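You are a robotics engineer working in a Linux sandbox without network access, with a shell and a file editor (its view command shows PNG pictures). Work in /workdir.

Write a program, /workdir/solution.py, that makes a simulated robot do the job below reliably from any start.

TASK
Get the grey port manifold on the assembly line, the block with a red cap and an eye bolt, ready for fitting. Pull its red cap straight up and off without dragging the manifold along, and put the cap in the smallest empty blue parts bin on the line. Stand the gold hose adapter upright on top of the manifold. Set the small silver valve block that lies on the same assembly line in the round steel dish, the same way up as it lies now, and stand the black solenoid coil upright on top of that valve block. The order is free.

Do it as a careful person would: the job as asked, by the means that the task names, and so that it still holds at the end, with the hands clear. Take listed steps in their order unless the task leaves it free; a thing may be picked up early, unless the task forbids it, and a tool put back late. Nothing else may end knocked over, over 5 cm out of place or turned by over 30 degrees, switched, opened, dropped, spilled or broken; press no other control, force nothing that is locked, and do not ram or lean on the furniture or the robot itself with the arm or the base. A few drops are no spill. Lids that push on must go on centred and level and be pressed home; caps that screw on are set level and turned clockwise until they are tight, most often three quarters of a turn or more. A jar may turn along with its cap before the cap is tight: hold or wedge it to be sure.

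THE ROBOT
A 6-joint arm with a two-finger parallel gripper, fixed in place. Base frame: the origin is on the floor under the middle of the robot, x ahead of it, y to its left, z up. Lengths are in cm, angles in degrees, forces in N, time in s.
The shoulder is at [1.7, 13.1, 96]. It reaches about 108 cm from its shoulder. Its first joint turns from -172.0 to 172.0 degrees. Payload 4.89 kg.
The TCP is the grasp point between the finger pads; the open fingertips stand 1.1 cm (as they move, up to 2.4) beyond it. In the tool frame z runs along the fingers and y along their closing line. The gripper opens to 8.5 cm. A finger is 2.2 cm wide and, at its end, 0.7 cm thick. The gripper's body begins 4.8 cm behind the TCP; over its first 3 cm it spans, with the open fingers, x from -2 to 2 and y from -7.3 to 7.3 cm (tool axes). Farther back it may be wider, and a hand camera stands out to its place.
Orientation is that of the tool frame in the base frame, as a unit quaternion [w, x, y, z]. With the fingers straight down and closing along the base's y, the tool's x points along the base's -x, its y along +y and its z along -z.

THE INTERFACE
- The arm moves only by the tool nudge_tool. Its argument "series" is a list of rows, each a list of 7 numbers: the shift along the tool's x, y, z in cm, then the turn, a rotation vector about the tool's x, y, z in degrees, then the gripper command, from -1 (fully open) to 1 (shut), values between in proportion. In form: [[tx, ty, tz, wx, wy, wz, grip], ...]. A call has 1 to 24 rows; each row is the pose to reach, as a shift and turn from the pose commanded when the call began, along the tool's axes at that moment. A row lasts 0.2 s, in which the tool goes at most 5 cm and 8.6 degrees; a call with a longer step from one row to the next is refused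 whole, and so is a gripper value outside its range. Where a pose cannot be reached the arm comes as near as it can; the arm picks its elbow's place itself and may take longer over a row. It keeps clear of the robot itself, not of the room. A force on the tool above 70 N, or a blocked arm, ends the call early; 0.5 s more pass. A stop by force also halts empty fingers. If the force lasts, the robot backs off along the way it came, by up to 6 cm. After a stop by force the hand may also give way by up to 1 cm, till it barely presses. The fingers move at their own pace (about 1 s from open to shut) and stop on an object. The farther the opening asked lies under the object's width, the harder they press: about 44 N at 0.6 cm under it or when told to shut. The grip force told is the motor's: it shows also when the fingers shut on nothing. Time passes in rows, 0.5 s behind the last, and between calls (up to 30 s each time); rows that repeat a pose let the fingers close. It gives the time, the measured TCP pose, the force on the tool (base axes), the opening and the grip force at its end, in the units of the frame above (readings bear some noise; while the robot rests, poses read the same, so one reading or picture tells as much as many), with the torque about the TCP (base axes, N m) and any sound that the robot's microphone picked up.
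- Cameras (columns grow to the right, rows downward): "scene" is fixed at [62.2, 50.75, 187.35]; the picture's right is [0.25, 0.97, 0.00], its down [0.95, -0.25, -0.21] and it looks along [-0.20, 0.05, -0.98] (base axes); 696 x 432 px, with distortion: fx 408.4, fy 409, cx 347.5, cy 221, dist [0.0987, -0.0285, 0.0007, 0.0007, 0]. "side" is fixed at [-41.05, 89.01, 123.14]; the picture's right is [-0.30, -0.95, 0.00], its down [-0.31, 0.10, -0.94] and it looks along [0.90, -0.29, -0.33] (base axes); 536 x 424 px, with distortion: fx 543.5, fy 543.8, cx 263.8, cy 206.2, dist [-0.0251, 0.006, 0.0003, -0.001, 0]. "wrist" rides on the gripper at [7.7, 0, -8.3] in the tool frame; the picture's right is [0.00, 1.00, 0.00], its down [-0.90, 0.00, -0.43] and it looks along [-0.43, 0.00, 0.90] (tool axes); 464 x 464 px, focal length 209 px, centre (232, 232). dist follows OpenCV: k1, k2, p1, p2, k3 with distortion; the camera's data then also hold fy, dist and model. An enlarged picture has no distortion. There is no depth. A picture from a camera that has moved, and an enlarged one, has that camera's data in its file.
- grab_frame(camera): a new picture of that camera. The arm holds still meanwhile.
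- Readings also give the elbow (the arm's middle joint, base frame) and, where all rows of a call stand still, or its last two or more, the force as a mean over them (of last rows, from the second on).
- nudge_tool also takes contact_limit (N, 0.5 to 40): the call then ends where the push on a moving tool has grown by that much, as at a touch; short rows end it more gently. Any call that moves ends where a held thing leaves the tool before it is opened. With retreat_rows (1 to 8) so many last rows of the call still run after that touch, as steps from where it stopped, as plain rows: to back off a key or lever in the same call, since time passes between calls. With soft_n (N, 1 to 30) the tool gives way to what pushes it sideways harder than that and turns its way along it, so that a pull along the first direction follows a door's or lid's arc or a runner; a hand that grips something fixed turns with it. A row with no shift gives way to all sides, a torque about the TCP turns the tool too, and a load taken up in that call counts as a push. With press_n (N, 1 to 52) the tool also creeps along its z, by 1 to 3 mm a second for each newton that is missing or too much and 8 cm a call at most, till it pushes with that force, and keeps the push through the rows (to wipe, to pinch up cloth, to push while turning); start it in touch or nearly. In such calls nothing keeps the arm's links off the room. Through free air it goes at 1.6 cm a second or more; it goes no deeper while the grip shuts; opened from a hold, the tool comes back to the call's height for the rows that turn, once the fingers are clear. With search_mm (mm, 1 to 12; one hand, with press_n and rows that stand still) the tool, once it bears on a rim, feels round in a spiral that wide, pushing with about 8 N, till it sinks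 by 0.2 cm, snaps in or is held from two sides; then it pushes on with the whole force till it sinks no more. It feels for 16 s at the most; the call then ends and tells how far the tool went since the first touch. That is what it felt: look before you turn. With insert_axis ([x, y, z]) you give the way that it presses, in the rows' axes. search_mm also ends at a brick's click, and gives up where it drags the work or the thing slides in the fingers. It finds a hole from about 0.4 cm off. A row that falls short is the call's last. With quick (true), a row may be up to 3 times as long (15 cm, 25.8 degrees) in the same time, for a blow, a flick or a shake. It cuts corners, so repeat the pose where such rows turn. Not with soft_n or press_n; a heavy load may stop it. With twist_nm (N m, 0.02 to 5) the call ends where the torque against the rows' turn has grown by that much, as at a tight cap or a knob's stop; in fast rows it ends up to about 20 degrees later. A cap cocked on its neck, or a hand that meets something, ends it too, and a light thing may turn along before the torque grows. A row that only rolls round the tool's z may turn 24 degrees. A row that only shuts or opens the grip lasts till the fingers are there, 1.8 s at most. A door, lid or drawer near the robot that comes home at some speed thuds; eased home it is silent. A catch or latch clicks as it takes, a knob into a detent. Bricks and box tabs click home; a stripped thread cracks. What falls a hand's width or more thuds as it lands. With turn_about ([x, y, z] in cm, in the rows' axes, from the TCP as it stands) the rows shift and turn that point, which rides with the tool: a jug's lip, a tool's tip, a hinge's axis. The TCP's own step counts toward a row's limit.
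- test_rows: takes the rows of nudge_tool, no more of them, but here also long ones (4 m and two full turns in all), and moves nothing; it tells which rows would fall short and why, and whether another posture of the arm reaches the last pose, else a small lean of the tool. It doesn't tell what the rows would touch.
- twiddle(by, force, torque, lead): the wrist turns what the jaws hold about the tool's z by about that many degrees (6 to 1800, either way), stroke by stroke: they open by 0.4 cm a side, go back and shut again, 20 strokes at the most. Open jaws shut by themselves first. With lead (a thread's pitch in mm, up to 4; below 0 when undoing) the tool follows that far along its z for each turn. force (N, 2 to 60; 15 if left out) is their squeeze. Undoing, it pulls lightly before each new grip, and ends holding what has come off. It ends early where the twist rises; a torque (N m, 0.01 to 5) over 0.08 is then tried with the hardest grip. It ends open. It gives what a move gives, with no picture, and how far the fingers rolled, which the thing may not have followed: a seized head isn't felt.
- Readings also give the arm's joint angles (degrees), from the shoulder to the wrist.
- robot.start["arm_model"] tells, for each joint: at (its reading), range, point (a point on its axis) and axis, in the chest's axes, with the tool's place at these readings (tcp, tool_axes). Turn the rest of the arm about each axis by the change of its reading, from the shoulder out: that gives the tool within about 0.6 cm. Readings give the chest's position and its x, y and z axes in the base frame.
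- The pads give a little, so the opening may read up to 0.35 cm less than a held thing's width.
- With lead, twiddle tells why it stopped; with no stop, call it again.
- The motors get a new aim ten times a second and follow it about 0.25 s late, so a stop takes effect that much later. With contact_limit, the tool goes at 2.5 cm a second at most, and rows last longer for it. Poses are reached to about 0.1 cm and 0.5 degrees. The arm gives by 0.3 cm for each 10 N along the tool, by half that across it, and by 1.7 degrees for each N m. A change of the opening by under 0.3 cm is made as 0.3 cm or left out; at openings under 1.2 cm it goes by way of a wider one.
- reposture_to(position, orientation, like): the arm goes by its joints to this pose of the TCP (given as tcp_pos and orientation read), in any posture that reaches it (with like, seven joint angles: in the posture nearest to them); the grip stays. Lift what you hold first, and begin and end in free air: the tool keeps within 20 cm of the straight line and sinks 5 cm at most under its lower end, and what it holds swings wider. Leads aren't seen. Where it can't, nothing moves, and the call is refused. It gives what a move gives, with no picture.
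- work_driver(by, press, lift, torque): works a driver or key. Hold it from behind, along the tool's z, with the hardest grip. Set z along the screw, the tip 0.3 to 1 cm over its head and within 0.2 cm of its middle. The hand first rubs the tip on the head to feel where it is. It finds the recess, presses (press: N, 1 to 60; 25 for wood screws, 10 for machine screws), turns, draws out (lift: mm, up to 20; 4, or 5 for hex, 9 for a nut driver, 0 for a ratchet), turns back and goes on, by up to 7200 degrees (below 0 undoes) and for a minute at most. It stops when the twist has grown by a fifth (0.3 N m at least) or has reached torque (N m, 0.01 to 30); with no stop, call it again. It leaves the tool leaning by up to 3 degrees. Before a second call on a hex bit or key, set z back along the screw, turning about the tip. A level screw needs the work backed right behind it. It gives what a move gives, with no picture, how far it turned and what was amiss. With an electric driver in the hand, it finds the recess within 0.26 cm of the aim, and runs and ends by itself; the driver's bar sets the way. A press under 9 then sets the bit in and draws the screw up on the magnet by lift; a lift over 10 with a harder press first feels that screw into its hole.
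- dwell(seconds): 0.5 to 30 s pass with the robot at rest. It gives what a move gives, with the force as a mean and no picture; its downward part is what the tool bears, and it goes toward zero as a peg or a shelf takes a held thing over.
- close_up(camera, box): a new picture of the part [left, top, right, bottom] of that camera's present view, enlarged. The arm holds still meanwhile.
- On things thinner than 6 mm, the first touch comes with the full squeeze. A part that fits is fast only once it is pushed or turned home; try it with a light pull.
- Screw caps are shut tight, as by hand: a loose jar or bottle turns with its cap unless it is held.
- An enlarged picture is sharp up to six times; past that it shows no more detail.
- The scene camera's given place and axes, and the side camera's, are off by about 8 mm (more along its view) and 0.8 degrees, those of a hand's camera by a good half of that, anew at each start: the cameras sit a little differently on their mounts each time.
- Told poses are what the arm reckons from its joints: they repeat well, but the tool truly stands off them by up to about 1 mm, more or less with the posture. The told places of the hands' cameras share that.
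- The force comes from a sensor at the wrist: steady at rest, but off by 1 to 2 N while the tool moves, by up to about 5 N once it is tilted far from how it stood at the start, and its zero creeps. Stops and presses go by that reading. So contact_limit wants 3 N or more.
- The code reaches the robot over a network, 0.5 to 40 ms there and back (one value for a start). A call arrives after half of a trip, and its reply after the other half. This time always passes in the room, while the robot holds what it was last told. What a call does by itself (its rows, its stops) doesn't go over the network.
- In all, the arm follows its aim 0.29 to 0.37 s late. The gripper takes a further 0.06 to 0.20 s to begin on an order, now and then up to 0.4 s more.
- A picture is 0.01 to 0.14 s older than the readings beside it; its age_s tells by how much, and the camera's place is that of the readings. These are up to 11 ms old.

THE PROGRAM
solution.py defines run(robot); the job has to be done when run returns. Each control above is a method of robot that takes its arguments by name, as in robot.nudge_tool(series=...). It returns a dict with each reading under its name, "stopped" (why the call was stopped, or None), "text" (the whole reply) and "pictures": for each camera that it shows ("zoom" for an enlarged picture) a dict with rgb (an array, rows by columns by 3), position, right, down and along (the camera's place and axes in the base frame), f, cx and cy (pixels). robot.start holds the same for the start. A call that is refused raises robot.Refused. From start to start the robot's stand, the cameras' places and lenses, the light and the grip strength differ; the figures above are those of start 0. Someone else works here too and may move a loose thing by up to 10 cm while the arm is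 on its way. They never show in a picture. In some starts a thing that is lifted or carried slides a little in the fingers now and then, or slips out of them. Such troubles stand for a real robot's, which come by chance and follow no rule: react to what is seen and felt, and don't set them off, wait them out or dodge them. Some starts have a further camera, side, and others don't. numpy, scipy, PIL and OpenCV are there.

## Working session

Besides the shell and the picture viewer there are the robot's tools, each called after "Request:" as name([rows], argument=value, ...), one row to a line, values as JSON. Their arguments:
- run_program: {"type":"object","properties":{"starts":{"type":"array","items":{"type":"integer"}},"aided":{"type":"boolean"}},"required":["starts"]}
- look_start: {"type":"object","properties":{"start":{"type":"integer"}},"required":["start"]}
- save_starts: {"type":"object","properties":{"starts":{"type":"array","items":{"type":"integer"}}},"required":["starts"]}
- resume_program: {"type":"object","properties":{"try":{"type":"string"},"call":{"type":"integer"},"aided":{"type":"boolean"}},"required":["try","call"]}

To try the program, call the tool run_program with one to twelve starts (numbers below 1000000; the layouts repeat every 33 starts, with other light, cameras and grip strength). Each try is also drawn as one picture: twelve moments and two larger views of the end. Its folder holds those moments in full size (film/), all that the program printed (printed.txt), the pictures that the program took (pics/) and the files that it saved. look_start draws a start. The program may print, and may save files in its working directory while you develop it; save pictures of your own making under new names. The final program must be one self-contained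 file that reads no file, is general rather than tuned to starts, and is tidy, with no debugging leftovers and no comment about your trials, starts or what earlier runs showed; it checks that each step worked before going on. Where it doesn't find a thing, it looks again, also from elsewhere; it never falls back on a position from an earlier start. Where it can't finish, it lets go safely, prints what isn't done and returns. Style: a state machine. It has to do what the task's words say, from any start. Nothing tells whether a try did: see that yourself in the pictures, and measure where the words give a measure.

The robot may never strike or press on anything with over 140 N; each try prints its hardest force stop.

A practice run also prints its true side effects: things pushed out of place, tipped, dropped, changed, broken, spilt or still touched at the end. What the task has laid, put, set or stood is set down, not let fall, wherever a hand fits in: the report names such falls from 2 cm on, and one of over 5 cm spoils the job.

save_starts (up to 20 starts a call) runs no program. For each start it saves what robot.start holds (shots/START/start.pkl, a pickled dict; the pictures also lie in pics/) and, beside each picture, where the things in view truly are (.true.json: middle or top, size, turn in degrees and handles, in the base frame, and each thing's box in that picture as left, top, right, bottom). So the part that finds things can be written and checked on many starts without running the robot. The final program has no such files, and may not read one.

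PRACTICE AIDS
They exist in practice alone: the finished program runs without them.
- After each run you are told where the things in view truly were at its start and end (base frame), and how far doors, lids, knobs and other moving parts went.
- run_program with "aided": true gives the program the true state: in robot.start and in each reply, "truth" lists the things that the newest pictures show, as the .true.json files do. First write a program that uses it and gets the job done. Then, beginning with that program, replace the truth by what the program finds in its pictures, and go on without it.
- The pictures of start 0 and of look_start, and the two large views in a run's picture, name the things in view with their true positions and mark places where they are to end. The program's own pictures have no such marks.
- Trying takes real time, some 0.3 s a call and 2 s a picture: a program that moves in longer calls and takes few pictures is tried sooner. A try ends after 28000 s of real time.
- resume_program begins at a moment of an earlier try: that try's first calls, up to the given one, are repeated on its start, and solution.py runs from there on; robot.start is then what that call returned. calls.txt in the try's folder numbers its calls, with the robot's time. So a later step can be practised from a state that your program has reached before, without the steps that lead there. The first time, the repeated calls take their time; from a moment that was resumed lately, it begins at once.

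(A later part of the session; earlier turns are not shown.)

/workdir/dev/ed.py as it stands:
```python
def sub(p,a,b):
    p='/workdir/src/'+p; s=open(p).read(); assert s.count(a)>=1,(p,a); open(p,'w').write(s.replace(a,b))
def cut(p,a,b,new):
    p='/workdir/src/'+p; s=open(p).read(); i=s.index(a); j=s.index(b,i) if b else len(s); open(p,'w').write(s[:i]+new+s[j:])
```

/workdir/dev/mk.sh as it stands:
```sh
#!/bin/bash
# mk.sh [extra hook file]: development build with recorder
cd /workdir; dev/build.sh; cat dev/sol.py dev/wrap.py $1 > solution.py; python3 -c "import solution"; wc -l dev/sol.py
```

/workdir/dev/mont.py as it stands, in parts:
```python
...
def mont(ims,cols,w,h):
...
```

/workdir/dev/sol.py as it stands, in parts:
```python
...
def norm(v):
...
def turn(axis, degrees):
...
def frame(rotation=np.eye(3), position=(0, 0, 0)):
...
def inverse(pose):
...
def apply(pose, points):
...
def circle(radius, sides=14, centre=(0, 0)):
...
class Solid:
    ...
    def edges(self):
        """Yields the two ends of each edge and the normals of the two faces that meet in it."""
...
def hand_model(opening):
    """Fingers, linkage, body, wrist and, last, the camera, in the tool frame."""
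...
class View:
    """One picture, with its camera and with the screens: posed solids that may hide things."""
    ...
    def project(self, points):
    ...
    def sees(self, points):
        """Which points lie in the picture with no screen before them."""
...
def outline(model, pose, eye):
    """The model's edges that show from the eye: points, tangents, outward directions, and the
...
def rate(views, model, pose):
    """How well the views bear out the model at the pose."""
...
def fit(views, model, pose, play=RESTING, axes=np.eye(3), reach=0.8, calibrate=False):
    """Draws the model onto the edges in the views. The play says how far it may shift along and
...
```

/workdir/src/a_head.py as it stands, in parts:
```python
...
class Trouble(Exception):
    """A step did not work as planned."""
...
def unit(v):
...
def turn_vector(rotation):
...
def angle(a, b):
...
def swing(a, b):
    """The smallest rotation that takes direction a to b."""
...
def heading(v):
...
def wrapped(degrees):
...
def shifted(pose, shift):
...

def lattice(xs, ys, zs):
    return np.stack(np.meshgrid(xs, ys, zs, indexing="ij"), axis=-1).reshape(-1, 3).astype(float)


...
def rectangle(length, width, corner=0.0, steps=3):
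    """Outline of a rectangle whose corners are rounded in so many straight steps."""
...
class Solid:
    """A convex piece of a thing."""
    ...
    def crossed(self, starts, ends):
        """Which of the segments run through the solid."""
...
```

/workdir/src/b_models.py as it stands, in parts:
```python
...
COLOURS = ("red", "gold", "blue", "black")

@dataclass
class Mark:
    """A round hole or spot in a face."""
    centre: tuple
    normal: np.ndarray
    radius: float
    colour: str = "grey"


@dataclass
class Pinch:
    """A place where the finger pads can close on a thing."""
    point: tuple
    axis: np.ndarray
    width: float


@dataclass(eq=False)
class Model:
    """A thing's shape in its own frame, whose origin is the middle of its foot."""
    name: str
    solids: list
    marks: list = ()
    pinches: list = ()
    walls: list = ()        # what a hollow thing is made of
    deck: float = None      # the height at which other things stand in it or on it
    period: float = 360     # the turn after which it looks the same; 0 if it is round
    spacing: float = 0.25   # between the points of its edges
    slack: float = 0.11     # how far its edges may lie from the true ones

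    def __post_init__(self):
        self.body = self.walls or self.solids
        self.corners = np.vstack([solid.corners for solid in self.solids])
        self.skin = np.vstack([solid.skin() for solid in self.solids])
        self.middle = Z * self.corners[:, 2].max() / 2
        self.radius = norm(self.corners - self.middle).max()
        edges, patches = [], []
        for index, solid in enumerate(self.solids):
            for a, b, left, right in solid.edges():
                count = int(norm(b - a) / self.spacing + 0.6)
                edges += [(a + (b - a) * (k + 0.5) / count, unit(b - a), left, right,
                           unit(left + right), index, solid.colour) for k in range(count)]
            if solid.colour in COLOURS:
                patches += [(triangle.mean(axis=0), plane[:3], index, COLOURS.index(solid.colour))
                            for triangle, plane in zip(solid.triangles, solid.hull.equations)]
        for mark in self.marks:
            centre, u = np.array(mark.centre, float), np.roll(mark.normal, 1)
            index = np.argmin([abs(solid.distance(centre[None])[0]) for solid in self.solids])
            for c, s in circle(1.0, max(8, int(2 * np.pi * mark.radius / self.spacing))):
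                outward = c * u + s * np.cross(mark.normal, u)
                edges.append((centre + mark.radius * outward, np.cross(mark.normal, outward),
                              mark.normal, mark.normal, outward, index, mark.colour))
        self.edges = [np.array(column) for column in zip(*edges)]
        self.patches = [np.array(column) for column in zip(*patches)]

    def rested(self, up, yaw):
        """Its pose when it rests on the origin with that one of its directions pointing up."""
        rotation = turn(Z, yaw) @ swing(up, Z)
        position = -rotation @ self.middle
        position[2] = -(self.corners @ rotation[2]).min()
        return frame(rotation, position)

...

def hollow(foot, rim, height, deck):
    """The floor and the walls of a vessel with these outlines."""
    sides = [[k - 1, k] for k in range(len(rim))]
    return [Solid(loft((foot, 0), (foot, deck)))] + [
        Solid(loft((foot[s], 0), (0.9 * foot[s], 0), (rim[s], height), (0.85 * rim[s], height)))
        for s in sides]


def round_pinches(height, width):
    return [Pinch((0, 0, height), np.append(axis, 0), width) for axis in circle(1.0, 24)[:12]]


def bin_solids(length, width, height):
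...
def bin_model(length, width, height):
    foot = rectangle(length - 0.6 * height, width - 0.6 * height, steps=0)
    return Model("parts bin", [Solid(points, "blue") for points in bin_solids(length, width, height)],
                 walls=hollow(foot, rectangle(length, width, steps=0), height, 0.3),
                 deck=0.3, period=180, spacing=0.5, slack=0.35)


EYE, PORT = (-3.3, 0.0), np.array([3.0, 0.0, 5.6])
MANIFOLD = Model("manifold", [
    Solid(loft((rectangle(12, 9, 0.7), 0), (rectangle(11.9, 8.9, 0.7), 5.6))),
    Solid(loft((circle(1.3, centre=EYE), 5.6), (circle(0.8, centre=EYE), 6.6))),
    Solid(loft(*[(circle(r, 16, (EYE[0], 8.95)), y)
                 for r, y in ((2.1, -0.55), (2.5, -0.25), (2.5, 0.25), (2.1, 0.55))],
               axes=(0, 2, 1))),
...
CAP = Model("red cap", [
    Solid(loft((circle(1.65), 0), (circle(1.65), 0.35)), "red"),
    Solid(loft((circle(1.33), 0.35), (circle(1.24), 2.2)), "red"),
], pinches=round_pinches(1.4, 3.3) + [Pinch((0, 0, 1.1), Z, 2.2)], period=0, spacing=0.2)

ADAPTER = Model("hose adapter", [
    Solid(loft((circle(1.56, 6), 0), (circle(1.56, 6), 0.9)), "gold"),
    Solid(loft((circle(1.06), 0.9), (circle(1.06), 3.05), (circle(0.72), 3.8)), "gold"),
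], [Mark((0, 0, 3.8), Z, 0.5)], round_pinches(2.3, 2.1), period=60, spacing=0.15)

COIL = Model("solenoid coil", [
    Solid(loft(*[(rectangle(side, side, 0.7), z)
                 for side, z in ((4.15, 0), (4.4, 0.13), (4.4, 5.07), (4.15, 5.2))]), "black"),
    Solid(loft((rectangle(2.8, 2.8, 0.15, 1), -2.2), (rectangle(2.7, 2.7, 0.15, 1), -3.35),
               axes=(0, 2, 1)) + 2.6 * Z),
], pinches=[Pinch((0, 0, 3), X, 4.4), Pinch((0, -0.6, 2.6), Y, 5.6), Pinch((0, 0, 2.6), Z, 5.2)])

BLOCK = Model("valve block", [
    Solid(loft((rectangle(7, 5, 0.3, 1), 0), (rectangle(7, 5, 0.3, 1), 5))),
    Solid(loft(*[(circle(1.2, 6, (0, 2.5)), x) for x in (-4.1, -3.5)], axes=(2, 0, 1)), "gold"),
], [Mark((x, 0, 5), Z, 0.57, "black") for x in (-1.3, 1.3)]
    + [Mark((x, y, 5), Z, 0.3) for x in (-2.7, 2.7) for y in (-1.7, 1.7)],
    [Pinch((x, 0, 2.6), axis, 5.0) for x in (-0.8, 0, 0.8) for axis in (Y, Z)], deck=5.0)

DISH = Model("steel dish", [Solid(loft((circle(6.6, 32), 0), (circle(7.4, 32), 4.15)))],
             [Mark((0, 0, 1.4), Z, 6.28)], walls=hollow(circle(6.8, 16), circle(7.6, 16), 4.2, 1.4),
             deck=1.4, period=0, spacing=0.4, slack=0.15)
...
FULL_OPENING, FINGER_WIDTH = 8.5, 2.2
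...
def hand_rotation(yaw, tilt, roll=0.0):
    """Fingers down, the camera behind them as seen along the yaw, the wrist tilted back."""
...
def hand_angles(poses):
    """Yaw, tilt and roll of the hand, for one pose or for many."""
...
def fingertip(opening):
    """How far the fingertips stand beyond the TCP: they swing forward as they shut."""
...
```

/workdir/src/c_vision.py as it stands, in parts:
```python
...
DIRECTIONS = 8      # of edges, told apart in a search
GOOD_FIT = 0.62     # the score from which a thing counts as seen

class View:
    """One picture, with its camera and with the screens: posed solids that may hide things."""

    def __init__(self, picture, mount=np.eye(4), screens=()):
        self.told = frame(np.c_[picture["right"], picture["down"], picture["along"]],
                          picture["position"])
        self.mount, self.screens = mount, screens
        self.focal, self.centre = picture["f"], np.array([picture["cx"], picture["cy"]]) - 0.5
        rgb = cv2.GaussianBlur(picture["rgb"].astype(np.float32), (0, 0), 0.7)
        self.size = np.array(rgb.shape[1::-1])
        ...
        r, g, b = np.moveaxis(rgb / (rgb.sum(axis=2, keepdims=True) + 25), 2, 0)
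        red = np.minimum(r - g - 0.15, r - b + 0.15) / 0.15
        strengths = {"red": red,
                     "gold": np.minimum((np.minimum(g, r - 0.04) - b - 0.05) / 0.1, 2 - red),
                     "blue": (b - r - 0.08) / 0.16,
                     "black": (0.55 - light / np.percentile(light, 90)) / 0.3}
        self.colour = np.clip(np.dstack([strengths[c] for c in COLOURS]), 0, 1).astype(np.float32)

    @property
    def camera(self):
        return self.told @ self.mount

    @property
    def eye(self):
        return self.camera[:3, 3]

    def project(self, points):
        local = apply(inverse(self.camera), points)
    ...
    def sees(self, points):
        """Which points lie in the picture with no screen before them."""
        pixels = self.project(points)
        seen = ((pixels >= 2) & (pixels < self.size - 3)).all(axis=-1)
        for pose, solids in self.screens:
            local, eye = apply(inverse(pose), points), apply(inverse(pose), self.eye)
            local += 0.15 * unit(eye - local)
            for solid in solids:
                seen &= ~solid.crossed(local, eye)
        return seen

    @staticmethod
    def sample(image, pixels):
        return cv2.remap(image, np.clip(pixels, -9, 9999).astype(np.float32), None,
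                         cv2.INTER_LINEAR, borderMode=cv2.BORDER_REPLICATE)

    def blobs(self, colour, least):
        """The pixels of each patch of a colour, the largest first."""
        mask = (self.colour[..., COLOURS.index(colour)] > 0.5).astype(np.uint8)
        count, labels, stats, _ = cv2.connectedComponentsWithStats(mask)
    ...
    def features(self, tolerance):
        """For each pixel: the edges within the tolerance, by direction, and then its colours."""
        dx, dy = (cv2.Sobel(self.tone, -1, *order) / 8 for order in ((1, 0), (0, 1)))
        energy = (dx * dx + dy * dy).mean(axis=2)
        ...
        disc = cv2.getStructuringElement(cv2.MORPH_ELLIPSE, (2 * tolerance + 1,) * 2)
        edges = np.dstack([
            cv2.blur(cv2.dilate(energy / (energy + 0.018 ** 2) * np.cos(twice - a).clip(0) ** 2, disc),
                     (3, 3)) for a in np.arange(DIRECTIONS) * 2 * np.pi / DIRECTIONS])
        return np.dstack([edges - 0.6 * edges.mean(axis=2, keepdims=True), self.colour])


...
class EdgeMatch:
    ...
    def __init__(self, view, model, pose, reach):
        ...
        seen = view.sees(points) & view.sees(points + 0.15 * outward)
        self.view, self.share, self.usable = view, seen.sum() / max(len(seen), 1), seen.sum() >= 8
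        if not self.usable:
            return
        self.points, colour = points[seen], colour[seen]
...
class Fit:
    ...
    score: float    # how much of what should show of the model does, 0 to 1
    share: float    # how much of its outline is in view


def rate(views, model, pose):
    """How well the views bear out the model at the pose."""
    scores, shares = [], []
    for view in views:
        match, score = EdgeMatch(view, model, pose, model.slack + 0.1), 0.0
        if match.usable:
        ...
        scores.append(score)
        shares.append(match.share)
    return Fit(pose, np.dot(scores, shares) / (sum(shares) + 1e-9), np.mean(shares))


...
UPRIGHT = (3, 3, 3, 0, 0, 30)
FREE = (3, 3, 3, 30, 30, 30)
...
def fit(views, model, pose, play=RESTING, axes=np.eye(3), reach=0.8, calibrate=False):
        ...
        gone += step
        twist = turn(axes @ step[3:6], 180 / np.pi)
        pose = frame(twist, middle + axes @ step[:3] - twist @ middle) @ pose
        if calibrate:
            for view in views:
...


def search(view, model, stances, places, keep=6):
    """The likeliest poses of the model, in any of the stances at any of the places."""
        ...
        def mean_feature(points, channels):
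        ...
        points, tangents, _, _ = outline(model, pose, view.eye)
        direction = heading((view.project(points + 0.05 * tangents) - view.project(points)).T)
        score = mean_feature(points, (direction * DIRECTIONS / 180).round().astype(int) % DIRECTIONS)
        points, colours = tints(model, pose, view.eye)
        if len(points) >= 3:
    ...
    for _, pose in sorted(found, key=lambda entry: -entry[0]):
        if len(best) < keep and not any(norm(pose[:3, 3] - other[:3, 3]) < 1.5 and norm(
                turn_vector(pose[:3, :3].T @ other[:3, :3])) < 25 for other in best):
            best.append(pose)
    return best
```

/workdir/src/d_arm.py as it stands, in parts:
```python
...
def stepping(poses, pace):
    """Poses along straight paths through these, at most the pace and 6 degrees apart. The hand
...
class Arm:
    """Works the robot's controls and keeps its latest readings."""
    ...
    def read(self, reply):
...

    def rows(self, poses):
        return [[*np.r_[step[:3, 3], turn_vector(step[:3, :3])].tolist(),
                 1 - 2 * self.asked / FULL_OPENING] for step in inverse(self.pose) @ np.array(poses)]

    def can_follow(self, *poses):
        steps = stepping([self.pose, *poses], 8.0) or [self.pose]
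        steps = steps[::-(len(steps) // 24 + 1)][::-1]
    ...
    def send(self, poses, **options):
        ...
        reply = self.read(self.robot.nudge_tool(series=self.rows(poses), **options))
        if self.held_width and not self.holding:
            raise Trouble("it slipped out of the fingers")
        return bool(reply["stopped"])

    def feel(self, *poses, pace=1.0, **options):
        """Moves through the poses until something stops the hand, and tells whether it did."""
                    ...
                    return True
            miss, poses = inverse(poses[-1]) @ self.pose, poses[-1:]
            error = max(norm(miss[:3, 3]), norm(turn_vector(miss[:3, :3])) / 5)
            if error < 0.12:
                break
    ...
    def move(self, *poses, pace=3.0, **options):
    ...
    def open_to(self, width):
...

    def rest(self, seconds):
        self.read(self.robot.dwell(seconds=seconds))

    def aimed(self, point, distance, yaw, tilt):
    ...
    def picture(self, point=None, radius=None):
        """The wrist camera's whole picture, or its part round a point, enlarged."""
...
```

View /workdir/dev/a.png

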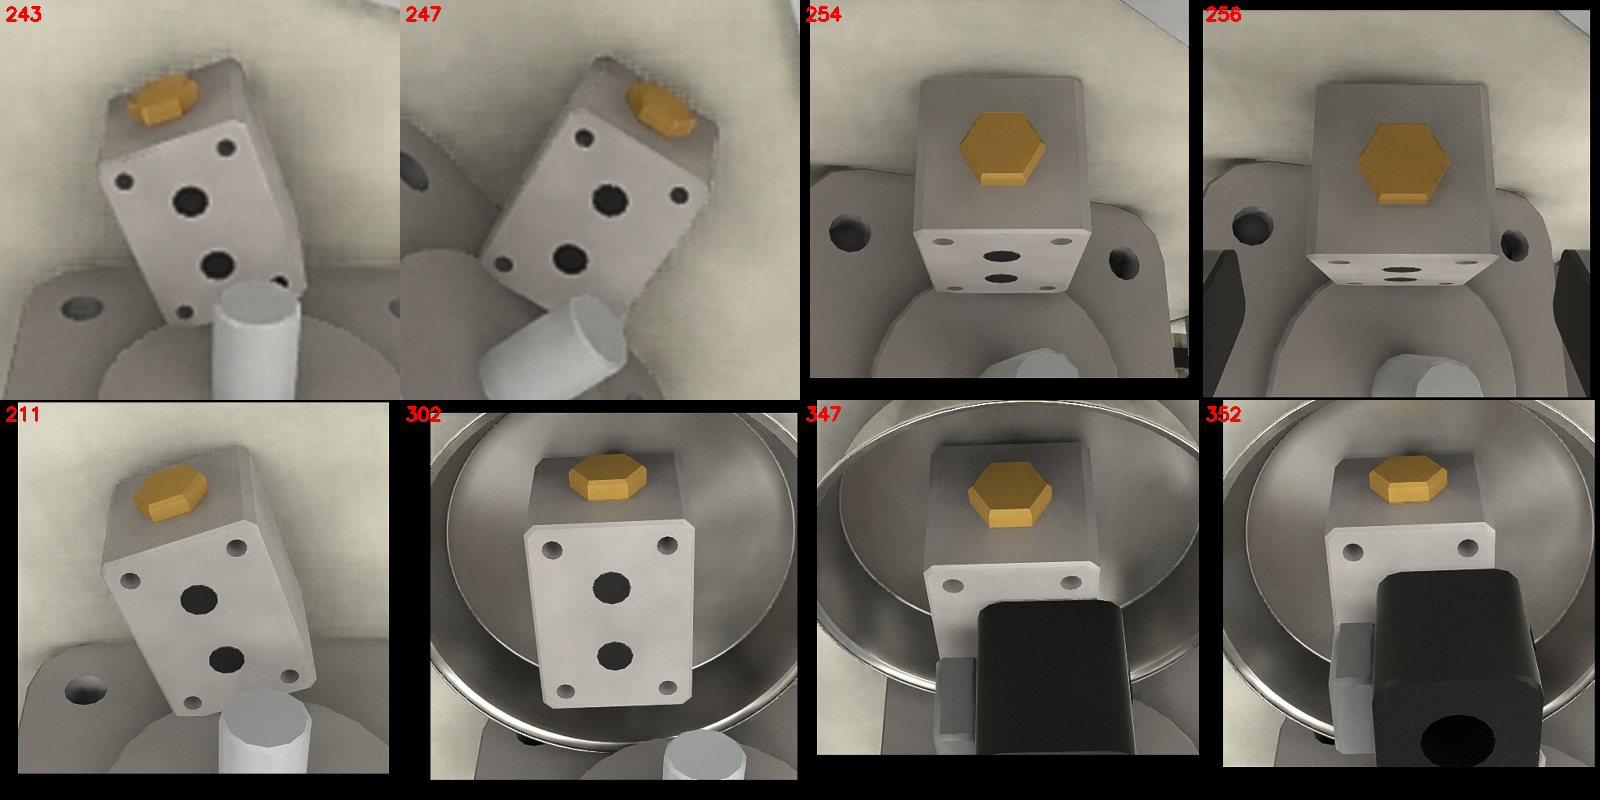

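```bash
cd /workdir; export PYTHONPATH=/workdir/dev:$PYTHONPATH; cat > dev/util.py <<'E'
import sys,pickle,re; sys.path.insert(0,'/workdir/dev')
import numpy as np,cv2
np.set_printoptions(precision=2,suppress=True,linewidth=160)
import sol as S
from mont import mont
NAMES={'port manifold':'MANIFOLD','port cap':'CAP','hose adapter':'ADAPTER','new solenoid coil':'COIL','valve block':'BLOCK','steel parts dish':'DISH'}
def tpose(t):
    R=S.turn(S.Z,t['yaw']); p=np.array([*t['centre'][:2],t['foot_top_z'][0]])
    if t['name']=='new solenoid coil': p=p+R@[0,0.6,0]
    return S.frame(R,p)
def draw(pic,view,items,sc=1):
    im=cv2.resize(pic['rgb'][:,:,::-1].copy(),None,fx=sc,fy=sc,interpolation=cv2.INTER_CUBIC)
    for model,pose in items:
        P,_,_,col=S.outline(model,pose,view.eye); ok=view.sees(P)
        for u,c in zip(view.project(P)[ok],col[ok]):
            cv2.circle(im,tuple((((u+0.5)*sc-0.5)*16).round().astype(int)),16,(0,255,0) if c<0 else (255,0,255),-1,cv2.LINE_AA,4)
    return im
def drawsolids(im,view,pose,solids,sc=1):
    for s in solids:
        for a,b,_,_ in s.edges():
            P=S.apply(pose,np.linspace(a,b,12)); loc=S.apply(S.inverse(view.camera),P); u=view.project(P)[loc[:,2]>1]
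            if len(u)>1: cv2.polylines(im,[(np.clip(u,-3000,3000)*sc).round().astype(np.int32)],False,(0,255,255),1,cv2.LINE_AA)
    return im
def txt(im,s): cv2.putText(im,s,(5,20),0,0.6,(0,0,255),2); return im
_L={}
def log(run):
    if run not in _L: _L[run]=pickle.load(open(f'/workdir/runs/{run}/log.pkl','rb'))
    return _L[run]
def mount(run):
    l=[l for l in open(f'/workdir/runs/{run}/events.txt') if l.startswith('  mount')][-1]
    v=np.array(re.findall(r'-?\d+\.\d*',l),float); return S.frame(S.turn(v[3:6],1),v[:3])
def pic(run,i):
    P=log(run)[i][2]['pictures']; return P.get('zoom') or P['wrist']
def tool(run,i):
    while 'tcp_pos' not in log(run)[i][2]: i-=1
    d=log(run)[i][2]; return S.frame(S.Rotation.from_quat(np.roll(d['orientation'],-1)).as_matrix(),d['tcp_pos']),d['grip_width']
def view(run,i):
    T,w=tool(run,i); return S.View(pic(run,i),mount(run),[(T,S.hand_model(round(w,1)).solids[:-1])])
def truth(run,i,name):
    return [t for t in log(run)[i][2]['truth'] if name in t['name'] and 'size' in t][0]
E
python3 - <<'E'
from util import *
ims=[]
for run,i in (('014_start11',254),('014_start11',256),('014_start11',258),('014_start1',302),('014_start1',221),('014_start1',223)):
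    v=view(run,i); P=tpose(truth(run,i,'valve block'))
    if run=='014_start1' and i==302: P=S.frame(S.turn(S.Z,2),(76,-32.9,79.4))
    f=S.fit([v],S.BLOCK,P@S.frame(S.turn(S.Z,180)),S.UPRIGHT); P2=f.pose@S.frame(S.turn(S.Z,180))
    print(i,f.score,P2[:3,3]-P[:3,3],S.rate([v],S.BLOCK,P2).score)
    ims.append(txt(draw(pic(run,i),v,[(S.BLOCK,P2)]),str(i)))
cv2.imwrite('dev/a.png',mont(ims,3,520,520))
E
```

```text
254 0.9874015440603584 [ 0.   -0.08  0.02] 0.9811250557624966
256 0.977589785075114 [-0.01 -0.08  0.05] 0.9819725742057105
258 0.9732984890741563 [0.1  0.03 0.03] 0.8926059594765041
302 0.9513452639603063 [-0.05 -0.01  0.  ] 0.9525439133655407
221 0.9761300077213797 [-0.1  -0.05  0.03] 0.9518907656687451
223 0.9931075563036453 [-0.11  0.02  0.01] 0.8977072825991493
```

View /workdir/dev/a.png

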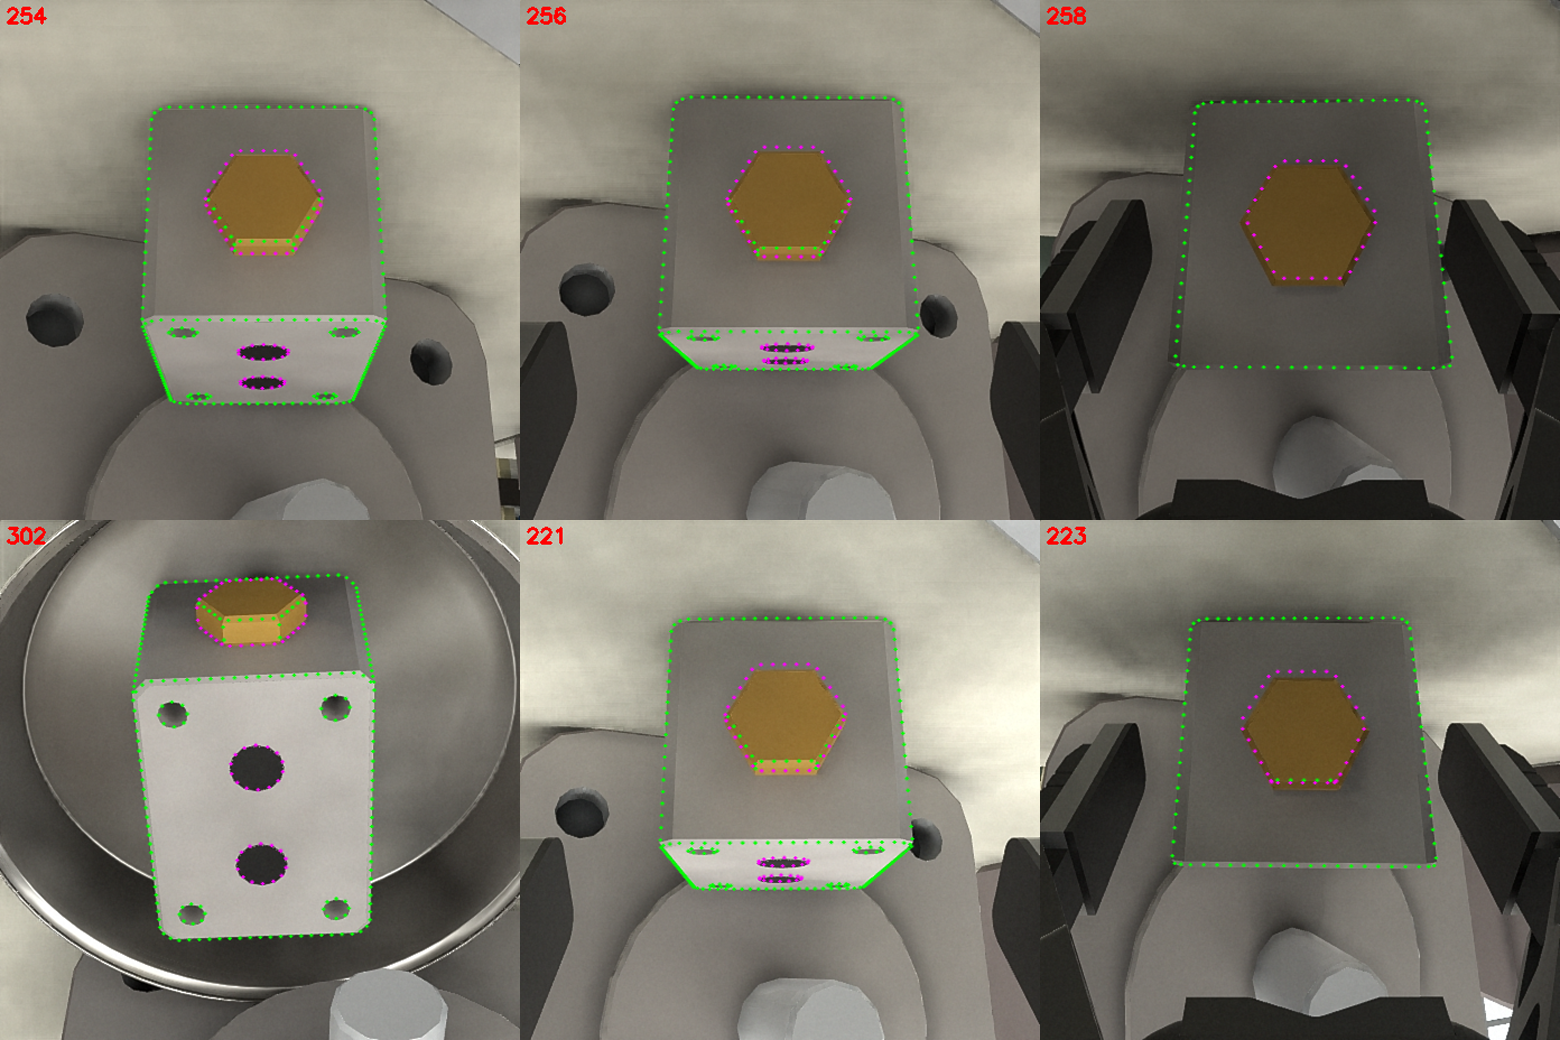

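```bash
cd /workdir; export PYTHONPATH=/workdir/dev:$PYTHONPATH; cat > dev/jumps.py <<'E'
from util import *
import glob
for d in sorted(glob.glob(f'runs/{sys.argv[1]}_start*')):
    run=d.split('/')[1]; last={}; out=[]
    try: L=log(run)
    except Exception as e: print(run,'nolog'); continue
    for i,e in enumerate(L):
        if len(e)<4: n,kw,r=e[:3]; st=''
        else: n,kw,r,st=e
        for t in r.get('truth') or []:
            if 'size' not in t: continue
            c=np.array(t['centre']); k=t['name']
            if k in last and 0.8<S.norm(c-last[k][0])<15 and abs(c[2]-last[k][0][2])<0.2 and t['foot_top_z'][0]<78.3:
                out.append(f"   {k} {last[k][1]}->{i} {st} {last[k][0]} -> {c} yaw {last[k][2]}->{t['yaw']}")
            last[k]=(c,i,t['yaw'])
    print(run); print('\n'.join(out[:8]))
E
python3 dev/jumps.py 014; python3 dev/jumps.py 00[6-9] 2>&1 | head -60
```

```text
014_start0

014_start1
   steel parts dish 228->229 carry [ 56.  -33.   80.1] -> [ 56.8 -32.9  80.1] yaw 0.0->-1.0
   ring spanner 235->236 recover [ 71.8 -27.5  78.5] -> [ 80.  -27.5  78.5] yaw 70.0->103.0
   ring spanner 236->237 recover [ 80.  -27.5  78.5] -> [ 80.9 -27.3  78.5] yaw 103.0->98.0
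   new solenoid coil 330->331 grip [ 58.  -16.6  80.6] -> [ 58.3 -15.4  80.6] yaw 0.0->0.0
014_start11
   new solenoid coil 365->366 recover [50.2 -3.  81.2] -> [58.  -3.3 81.1] yaw 3.0->3.0
014_start15
   ring spanner 217->218 recover [66.7 41.9 78.5] -> [72.5 47.9 78.5] yaw 115.0->147.0
   ball bearing 217->218 recover [60.6 55.8 78.9] -> [60.2 56.6 78.9] yaw 45.0->47.0
   new solenoid coil 351->352 grip [49.2 39.9 80.6] -> [48.6 40.8 80.6] yaw 45.0->45.0
Traceback (most recent call last):
  File "/workdir/dev/jumps.py", line 9, in <module>
    else: n,kw,r,st=e
          ^^^^^^^^^
ValueError: too many values to unpack (expected 4)
```

```bash
cd /workdir; export PYTHONPATH=/workdir/dev:$PYTHONPATH; sed -n 40,84p dev/aided1.py | cut -c1-200; for r in 006_start0 007_start12 007_start16 007_start11; do echo == $r; grep -i -E "pull|cap" runs/$r/events.txt | head -8 | cut -c1-230; done
```

```text
class Lost(Exception): pass
def run(robot):
    a=A(robot)
    T={t['name']:t for t in robot.start['truth']}
    out=[]
    held=[None,None]
    def note(tag,d):
        for t in d.get('truth') or []:
            n=t['name']
            if n.startswith('pump') or 'size' not in t: continue
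            if n==held[0]:
                rel=a.R.T@(np.array(t['centre'])-a.p)
                if held[1] is not None and np.linalg.norm(rel-held[1])>0.25:
                    out.append(f"{d.get('time_s')} {tag} HELD {n} rel {held[1]} -> {rel} tilt {t['tilt']} yaw {t['yaw']} c {t['centre']}")
                held[1]=rel
            elif n in T and (np.linalg.norm(np.array(t['centre'])-T[n]['centre'])>0.3 or abs(t['yaw']-T[n]['yaw'])>3):
                out.append(f"{d.get('time_s')} {tag} MOVED {n} {T[n]['centre']} {T[n]['yaw']} -> {t['centre']} {t['yaw']} tilt {t['tilt']}")
            T[n]=t
    def mv(tag,p,R=None,**kw):
        d=a.move(p,R,**kw); note(tag,d)
        if d['stopped'] and 'as much as was asked' not in d['stopped']:
            out.append(f"{d['time_s']} {tag} STOP {d['text']}")
            if held[0]: raise Lost()
    def look(tag,cam='wrist'):
        a.snap(tag,cam); note(tag,a.last)
    def C(n): return np.array(T[n]['centre'])
    def Rz(y): return Ro.from_euler('z',y,degrees=True).as_matrix()
    def take(n): a.setgrip(1); held[:]=[n,None]; note('grip',a.d)
    def rel(w): a.setgrip(g(w)); note('rel',a.d); held[:]=[None,None]
    yaw=T['port manifold']['yaw']; Rm=Rz(yaw)
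    def cap():
        for k in range(2):
            c=C('port cap'); mv('tocap',[c[0],c[1],96],toolR(yaw+35)); look('cap')
        c=C('port cap'); mv('tocap',[c[0],c[1],96]); a.setgrip(g(6)); mv('down',[c[0],c[1],83.6+0.5+tip(3.3)]); take('port cap')
        mv('pull',a.p+[0,0,2],step=0.25); mv('up',a.p+[0,0,2])
        b=C('parts bin')-Rm@[1,0,0]; mv('carry',[b[0],b[1],a.p[2]],toolR(yaw),step=2.5); look('bin')
        b=C('parts bin')-Rm@[1,0,0]; mv('carry',[b[0],b[1],a.p[2]],toolR(yaw),step=2.5)
        mv('lower',[b[0],b[1],84]); mv('touch',[b[0],b[1],80],contact_limit=4,step=0.5); rel(4.5); mv('up',[b[0],b[1],96])
    def adapter():
        for k in range(2):
            c=C('hose adapter'); mv('toad',[c[0],c[1],96],toolR(yaw)); look('ad')
        c=C('hose adapter'); mv('toad',[c[0],c[1],96]);a.setgrip(g(6)); mv('down',[c[0],c[1],78+1.3+tip(2.1)]); take('hose adapter')
        mv('up',a.p+[0,0,7.5],step=2)
        P=C('port manifold')+Rz(T['port manifold']['yaw'])@[2.5,-1.5,0]; mv('carry',[P[0],P[1],a.p[2]],toolR(yaw+60),step=2); look('man')
        P=C('port manifold')+Rz(T['port manifold']['yaw'])@[2.5,-1.5,0]; mv('carry',[P[0],P[1],a.p[2]],toolR(yaw+60),step=2)
== 006_start0
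== 007_start12
== 007_start16
== 007_start11
```

```bash
cd /workdir; for d in runs/00[6-9]_start*; do echo "== $d: $(grep -c . $d/events.txt)"; grep -v "STOP" $d/events.txt | cut -c1-190 | head -7; done 2>/dev/null | head -120
```

```text
== runs/006_start0: 0

== runs/006_start1: 0

== runs/006_start3: 0

== runs/006_start4: 0

== runs/006_start5: 0

== runs/006_start6: 0

== runs/007_start10: 0

== runs/007_start11: 15
36.3 carry HELD hose adapter rel [ 0.01 -0.02  1.82] -> [ 4.07 -2.09  9.36] tilt 0 yaw 35.0 c [57.9, 8.1, 79.9]
tcp_pos: [60.31, 11.97, 89.27]
orientation: [0.001, -0.265, 0.964, 0.0]
contact_force: [-0.3, 0.1, 0.0]
wrist_torque: [0.01, -0.07, 0.0]
grip_width: 0.0
grasp_force: 28.5
== runs/007_start12: 1
61.4 up HELD valve block rel [-0.55 -0.02  1.88] -> [-0.14 -0.03  2.28] tilt 2 yaw 65.0 c [71.3, 40.9, 85.3]
== runs/007_start13: 0

== runs/007_start14: 0

== runs/007_start15: 1
34.7 down MOVED hose adapter [39.6, 46.7, 79.9] 45.0 -> [40.0, 46.5, 80.0] 36.0 tilt 18
== runs/007_start16: 1
85.2 carry HELD new solenoid coil rel [0.54 0.   1.59] -> [0.51 0.06 1.96] tilt 1 yaw 20.0 c [56.2, -33.5, 88.2]
== runs/007_start7: 0

== runs/007_start8: 0

== runs/007_start9: 0

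== runs/008_start15: 
== runs/009_start15: 
```

```bash
cd /workdir; ls runs/008_start15 runs/009_start15; head -c 1200 runs/008_start15/printed.txt; echo; head -c 1500 runs/009_start15/printed.txt; echo; tail -30 runs/009_start15/solution.py | cut -c1-200; sed -n 1,30p runs/007_start15/calls.txt | cut -c1-120 | tail -12
```

```text
runs/008_start15:
calls.txt
film
film.png
log.pkl
pics
printed.txt
solution.py

runs/009_start15:
calls.txt
film
film.png
printed.txt
solution.py
32.3 [39.73, 46.74, 82.03] [0.003, -0.381, 0.925, -0.005] [1.1, 0.4, 6.2] 6.32 None [([40.2, 46.5, 80.0], 37.0, 14)]
time_s: 32.3
tcp_pos: [39.73, 46.74, 82.03]
orientation: [0.003, -0.381, 0.925, -0.005]
contact_force: [1.1, 0.4, 6.2]
wrist_torque: [-0.1, -0.12, 0.0]
grip_width: 6.32
grasp_force: 1.8
joint angles: [41.0, 26.0, 0.0, 109.6, 135.8, 90.7, -3.8]
elbow: [19.61, 12.79, 134.21]
joints allow a turn about the tool's z of: [180.0, -170.0]
chest position: [0.01, -0.01, 95.99]
chest axes: [[1.0, 0.0, 0.0], [0.0, 1.0, 0.0], [0.0, 0.0, 1.0]]
33.3 [39.63, 46.75, 81.81] [0.001, -0.382, 0.924, -0.001] [0.6, 0.6, 3.9] 6.32 None [([40.1, 46.6, 80.0], 37.0, 17)]
34.3 [39.62, 46.75, 81.81] [0.001, -0.382, 0.924, -0.001] [0.5, 0.4, 4.0] 6.32 None [([40.1, 46.6, 80.0], 37.0, 17)]
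35.3 [39.62, 46.74, 81.81] [0.001, -0.382, 0.924, -0.001] [0.6, 0.5, 4.1] 6.32 None [([40.1, 46.6, 80.0], 37.0, 17)]

30.8 [39.57, 46.7, 96.05] [-0.7, -0.3, 0.3] 6.04 None [([39.6, 46.7, 79.9], 45.0, 0)]
31.7 [39.56, 46.69, 92.45] [-0.3, -0.1, 0.6] 6.04 None [([39.6, 46.7, 79.9], 45.0, 0)]
32.5 [39.58, 46.7, 88.94] [-0.1, 0.4, 0.7] 6.04 None [([39.6, 46.7, 79.9], 45.0, 0)]
33.4 [39.57, 46.68, 85.38] [-0.3, 0.0, 0.5] 6.04 None [([44.4, 42.7, 79.9], 20.0, 0)]
34.2 [39.61, 46.71, 81.86] [-0.1, -0.2, 0.7] 6.04 None [([44.4, 42.7, 79.9], 20.0, 0)]

    def move(s,p,R=None,step=4.0,ang=7.0,**kw):
        R=s.R if R is None else R
        for it in range(6):
            dp=s.R.T@(np.array(p)-s.p); w=Ro.from_matrix(s.R.T@R).as_rotvec(degrees=True)
            if it and np.linalg.norm(dp)<0.15 and np.linalg.norm(w)<0.5: break
            n=max(1,int(np.ceil(max(np.linalg.norm(dp)/step,np.linalg.norm(w)/ang))))
            rows=[[*map(float,dp*k/n),*map(float,w*k/n),s.grip] for k in range(1,min(n,24)+1)]
            s.upd(s.r.nudge_tool(series=rows,**kw))
            if s.d['stopped']: print('STOP',s.d['text']); break
        return s.d
    def setgrip(s,g):
        s.grip=g; s.upd(s.r.nudge_tool(series=[[0,0,0,0,0,0,g]]))
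        return s.d
    def snap(s,tag,cam='wrist',box=None):
        d=s.r.grab_frame(camera=cam) if box is None else s.r.close_up(camera=cam,box=[int(b) for b in box])
        pic=list(d['pictures'].values())[0]
        s.log.append(dict(tag=tag,cam=cam,box=box,pic=pic,p=s.p.copy(),R=s.R.copy(),truth=d.get('truth'),grip=s.d['grip_width']))
        s.last=d
        return pic
    def save(s,name='log.pkl'): pickle.dump(s.log,open(name,'wb'))
def proj(pic,P):
    q=np.array(P)-pic['position']; z=q@pic['along']
    return np.array([pic['cx']+pic['f']*(q@pic['right'])/z,pic['cy']+pic['f']*(q@pic['down'])/z]),z
def run(robot):
    a=A(robot); a.grip=1-2*6/8.5
    def show(d):
        print(d['time_s'],d['tcp_pos'],d['contact_force'],d['grip_width'],d['stopped'],[(t['centre'],t['yaw'],t['tilt']) for t in d['truth'] if t['name']=='hose adapter'])
    show(robot.start)
    for k in range(4):
        show(robot.nudge_tool(series=[[0,0,3.55,0,0,0,a.grip]]))
19 23.2 s nudge_tool
20 26.1 s nudge_tool
21 26.9 s nudge_tool
22 27.8 s nudge_tool
23 27.8 s grab_frame
24 28.7 s nudge_tool
25 28.7 s grab_frame
26 29.6 s nudge_tool
27 30.8 s nudge_tool
28 32.3 s nudge_tool
29 33.8 s nudge_tool
30 34.7 s nudge_tool
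```

```bash
cd /workdir; cp -r src src_v1; export PYTHONPATH=/workdir/dev:$PYTHONPATH; python3 - <<'E'
from ed import *
# ---------------- models
cut('b_models.py','@dataclass\nclass Pinch','        edges, patches = [], []','''@dataclass
class Pinch:
    """A place where the finger pads can close on a thing."""
    point: tuple
    axis: np.ndarray
    width: float
    depth: float = 1.8      # how far the fingertips go past the point; this centres the pads on it


@dataclass(eq=False)
class Model:
    """A thing's shape in its own frame, whose origin is the middle of its foot."""
    name: str
    solids: list
    marks: list = ()
    pinches: list = ()
    walls: list = ()        # what a hollow thing is made of
    deck: float = None      # the height at which other things stand in it or on it
    ups: tuple = (Z,)       # its directions that may point up, as far as they differ to the eye
    period: int = 360       # the turn after which it looks the same; 0 if it is round
    likeness: int = 360     # the turn after which it looks much the same
    reversible: bool = False    # whether it looks the same upside down
    spacing: float = 0.25   # between the points of its edges
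    slack: float = 0.11     # how far its edges may lie from the true ones

    def __post_init__(self):
        self.body = self.walls or self.solids
        self.corners = np.vstack([solid.corners for solid in self.solids])
        self.skin = np.vstack([solid.skin() for solid in self.solids])
        self.sides = ConvexHull(self.corners).equations[:, :3]
        self.middle = Z * self.corners[:, 2].max() / 2
        self.radius = norm(self.corners - self.middle).max()
''')
cut('b_models.py','    def rested(self','def hollow','''    def rested(self, up, yaw=0):
        """Its pose when it rests on the origin with about that one of its directions up."""
        rotation = turn(Z, yaw) @ swing(-self.sides[np.argmin(self.sides @ up)], Z)
        position = -rotation @ self.middle
        position[2] = -(self.corners @ rotation[2]).min()
        return frame(rotation, position)

    def settled(self, pose, floor):
        """The pose of resting on a floor of that height that comes nearest to this one."""
        up = pose[2, :3]
        yaw = turn_vector(pose[:3, :3] @ self.rested(up)[:3, :3].T)[2]
        return shifted(self.rested(up, yaw), (*apply(pose, self.middle)[:2], floor))

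    def stances(self, ups=(Z,)):
        """Its poses of rest on the origin, with these directions up, that differ to the eye."""
        return [self.rested(up, yaw) for up in ups
                for yaw in range(0, max(self.period, 1) if up[2] else 360, 15)]

    def turns(self, up):
        """How many quarter turns in the fingers it takes from that direction up to upright."""
        direct = any(abs(pinch.axis @ up) + abs(pinch.axis[2]) < 0.3 for pinch in self.pinches)
        return round(angle(up, Z) / 90) + (not direct)


''')
sub('b_models.py','''    return [Pinch((0, 0, height), np.append(axis, 0), width) for axis in circle(1.0, 24)[:12]]''',
'''    return [Pinch((0, 0, height), np.append(axis, 0), width, 1.0) for axis in circle(1.0, 24)[:12]]''')
sub('b_models.py','''    return Model("parts bin", [Solid(points, "blue") for points in bin_solids(length, width, height)],
                 walls=hollow(foot, rectangle(length, width, steps=0), height, 0.3),
                 deck=0.3, period=180, spacing=0.5, slack=0.35)''',
'''    return Model("parts bin", [Solid(p, "blue") for p in bin_solids(length, width, height)],
                 walls=hollow(foot, rectangle(length, width, steps=0), height, BIN_FLOOR),
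                 deck=BIN_FLOOR, period=180, spacing=0.5, slack=0.35)''')
sub('b_models.py','''EYE, PORT = (-3.3, 0.0), np.array([3.0, 0.0, 5.6])
''','''BIN_FLOOR = 0.3
EYE, PORT = (-3.3, 0.0), np.array([3.0, 0.0, 5.6])  # the manifold's eye bolt and its capped port

''')
sub('b_models.py','''], pinches=round_pinches(1.4, 3.3) + [Pinch((0, 0, 1.1), Z, 2.2)], period=0, spacing=0.2)''',
'''], pinches=round_pinches(1.4, 3.3) + [Pinch((0, 0, 1.1), Z, 2.2, 1.0)],
    ups=(Z, -Z, Y), period=0, spacing=0.2)''')
sub('b_models.py','''round_pinches(2.3, 2.1), period=60, spacing=0.15)''','''round_pinches(2.3, 2.1), ups=(Z, -Z, Y), period=60, spacing=0.15)''')
sub('b_models.py','''], pinches=[Pinch((0, 0, 3), X, 4.4), Pinch((0, -0.6, 2.6), Y, 5.6), Pinch((0, 0, 2.6), Z, 5.2)])''',
'''], pinches=[Pinch((0, 0, 2.9), X, 4.4), Pinch((0, -0.6, 2.9), Y, 5.6), Pinch((0, 0, 2.6), Z, 5.2)],
    ups=(Z, X, Y, -Y), likeness=90, reversible=True)''')
sub('b_models.py','circle(1.2, 6, (0, 2.5))','circle(1.2, 6, (0, 2.6))')
sub('b_models.py','''    [Pinch((x, 0, 2.6), axis, 5.0) for x in (-0.8, 0, 0.8) for axis in (Y, Z)], deck=5.0)''',
'''    [Pinch((0, 0, 3.0), Y, 5.0), Pinch((0, 0, 2.5), Z, 5.0)],
    deck=5.0, ups=(Z, -Z, Y, -Y, X, -X), likeness=180)''')

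# ---------------- vision
sub('c_vision.py','''class View:
    """One picture''','''def unscreened(points, eye, screens):
    """Which points have none of the screens between them and the eye."""
    seen = np.ones(len(points), bool)
    for pose, solids in screens:
        local, origin = apply(inverse(pose), points), apply(inverse(pose), eye)
        local += 0.15 * unit(origin - local)
        for solid in solids:
            seen &= ~solid.crossed(local, origin)
    return seen


class View:
    """One picture''')
cut('c_vision.py','        seen = ((pixels >= 2)','    @staticmethod','''        inside = ((pixels >= 2) & (pixels < self.size - 3)).all(axis=-1)
        return inside & unscreened(points, self.eye, self.screens)

''')
sub('c_vision.py','''        edges = np.dstack([
            cv2.blur(cv2.dilate(energy / (energy + 0.018 ** 2) * np.cos(twice - a).clip(0) ** 2, disc),
                     (3, 3)) for a in np.arange(DIRECTIONS) * 2 * np.pi / DIRECTIONS])
''','''        strength = energy / (energy + 0.018 ** 2)
        edges = [cv2.dilate(strength * np.cos(twice - a).clip(0) ** 2, disc)
                 for a in np.arange(DIRECTIONS) * 2 * np.pi / DIRECTIONS]
        edges = np.dstack([cv2.blur(edge, (3, 3)) for edge in edges])
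''')
sub('c_vision.py','''    share: float    # how much of its outline is in view
''','''    share: float    # how much of its outline is in view
    count: int      # how many points of its outline are in view

    @property
    def evidence(self):
        """Of two good fits, this favours the one that explains more."""
        return (self.score - 0.5) * self.count
''')
sub('c_vision.py','''        self.view, self.share, self.usable = view, seen.sum() / max(len(seen), 1), seen.sum() >= 8
''','''        self.count = seen.sum()
        self.share, self.usable = self.count / max(len(seen), 1), self.count >= 8
''')
sub('c_vision.py','''    scores, shares = [], []
''','''    scores, shares, count = [], [], 0
''')
sub('c_vision.py','''        shares.append(match.share)
    return Fit(pose, np.dot(scores, shares) / (sum(shares) + 1e-9), np.mean(shares))''','''        shares.append(match.share)
        count += match.count
    return Fit(pose, np.dot(scores, shares) / (sum(shares) + 1e-9), np.mean(shares), count)''')
sub('c_vision.py','''        direction = heading((view.project(points + 0.05 * tangents) - view.project(points)).T)
        score = mean_feature(points, (direction * DIRECTIONS / 180).round().astype(int) % DIRECTIONS)
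''','''        slant = heading((view.project(points + 0.05 * tangents) - view.project(points)).T)
        score = mean_feature(points, (slant * DIRECTIONS / 180).round().astype(int) % DIRECTIONS)
''')
sub('c_vision.py','''        if len(best) < keep and not any(norm(pose[:3, 3] - other[:3, 3]) < 1.5 and norm(
                turn_vector(pose[:3, :3].T @ other[:3, :3])) < 25 for other in best):
            best.append(pose)
''','''        gaps = (apart(pose, other) for other in best)
        if len(best) < keep and all(shift > 1.5 or twist > 25 for shift, twist in gaps):
            best.append(pose)
''')
sub('a_head.py','''def lattice(''','''def spun(pose, rotation, centre):
    return frame(rotation, centre - rotation @ centre) @ pose


def apart(a, b):
    """The distance and the angle between two poses."""
    return norm(a[:3, 3] - b[:3, 3]), norm(turn_vector(a[:3, :3].T @ b[:3, :3]))


def lattice(''')
sub('c_vision.py','''        twist = turn(axes @ step[3:6], 180 / np.pi)
        pose = frame(twist, middle + axes @ step[:3] - twist @ middle) @ pose
''','''        pose = shifted(spun(pose, turn(axes @ step[3:6], 180 / np.pi), middle), axes @ step[:3])
''')

# ---------------- arm
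cut('d_arm.py','    @property\n    def holding','    def can_follow','''    def rows(self, poses):
        grip = 1 - 2 * self.asked / FULL_OPENING
        return [[*step[:3, 3].tolist(), *turn_vector(step[:3, :3]).tolist(), grip]
                for step in inverse(self.pose) @ np.array(poses)]

''')
sub('d_arm.py','''        if self.held_width and not self.holding:
            raise Trouble("it slipped out of the fingers")
''','''        if self.opening < 0.6 * self.held_width or "left the tool" in str(reply["stopped"]):
            raise Trouble("it slipped out of the fingers")
''')
sub('d_arm.py','''            miss, poses = inverse(poses[-1]) @ self.pose, poses[-1:]
            error = max(norm(miss[:3, 3]), norm(turn_vector(miss[:3, :3])) / 5)
''','''            shift, twist = apart(poses[-1], self.pose)
            error, poses = max(shift, twist / 5), poses[-1:]
''')
sub('d_arm.py','''    def rest(self, seconds):
        self.read(self.robot.dwell(seconds=seconds))
''','''    def settle(self):
        """Lets what is falling come to rest, and tells whether the fingers hold anything."""
        self.read(self.robot.dwell(seconds=2.0))
        self.held_width = self.opening if self.asked == 0 and self.opening > 0.5 else 0.0
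        return bool(self.held_width)
''')
E
cat > src/e_scene.py <<'E'


# ---------------------------------------------------------------------------------- the line

OVERHANG, HEADROOM = 3.5, 6.9   # machinery may stick out this far over the belt, from this height
LITTER = 2.0                    # flat things of up to this height may lie about on the belt
TOUCH = 1000.0                  # the cost of running into something


@dataclass(eq=False)
class Thing:
    model: Model
    pose: np.ndarray = None     # None until it has been found
    fallen: bool = False        # if so, its pose is only a guess

    @property
    def centre(self):
        return apply(self.pose, self.model.middle)

    @property
    def foot(self):
        return apply(self.pose, self.model.corners)[:, 2].min()

    def floor(self, points):
        """The height of its deck where that is under or over the points, and elsewhere 0."""
        if self.model.deck is None or self.pose[2, 2] < 0.95:
            return np.zeros(len(points))
        local = apply(inverse(self.pose), points) * (1, 1, 0) + (self.model.deck - 0.1) * Z
        within = np.any([solid.distance(local) < 0 for solid in self.model.solids], axis=0)
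        return within * (self.pose[2, 3] + self.model.deck)

    def bears(self, other):
        return abs(self.floor(other.centre[None])[0] - other.foot) < 0.7


class Line:
    """The free strip of the belt, between its front edge and the machinery, and the things on it.
    In its frame, x runs across from the front edge, y runs along, and z is up from the belt."""

    def __init__(self, views, manifold):
        steps = np.arange(-55, 55, 0.5)
        offsets, shape = lattice(steps, steps, [0]), (len(steps), len(steps))
        points, around = manifold.pose[:3, 3] + offsets, np.abs(norm(offsets) - 11) < 3
        seen, bare = np.zeros((2, len(points)), bool)
        for view in views:
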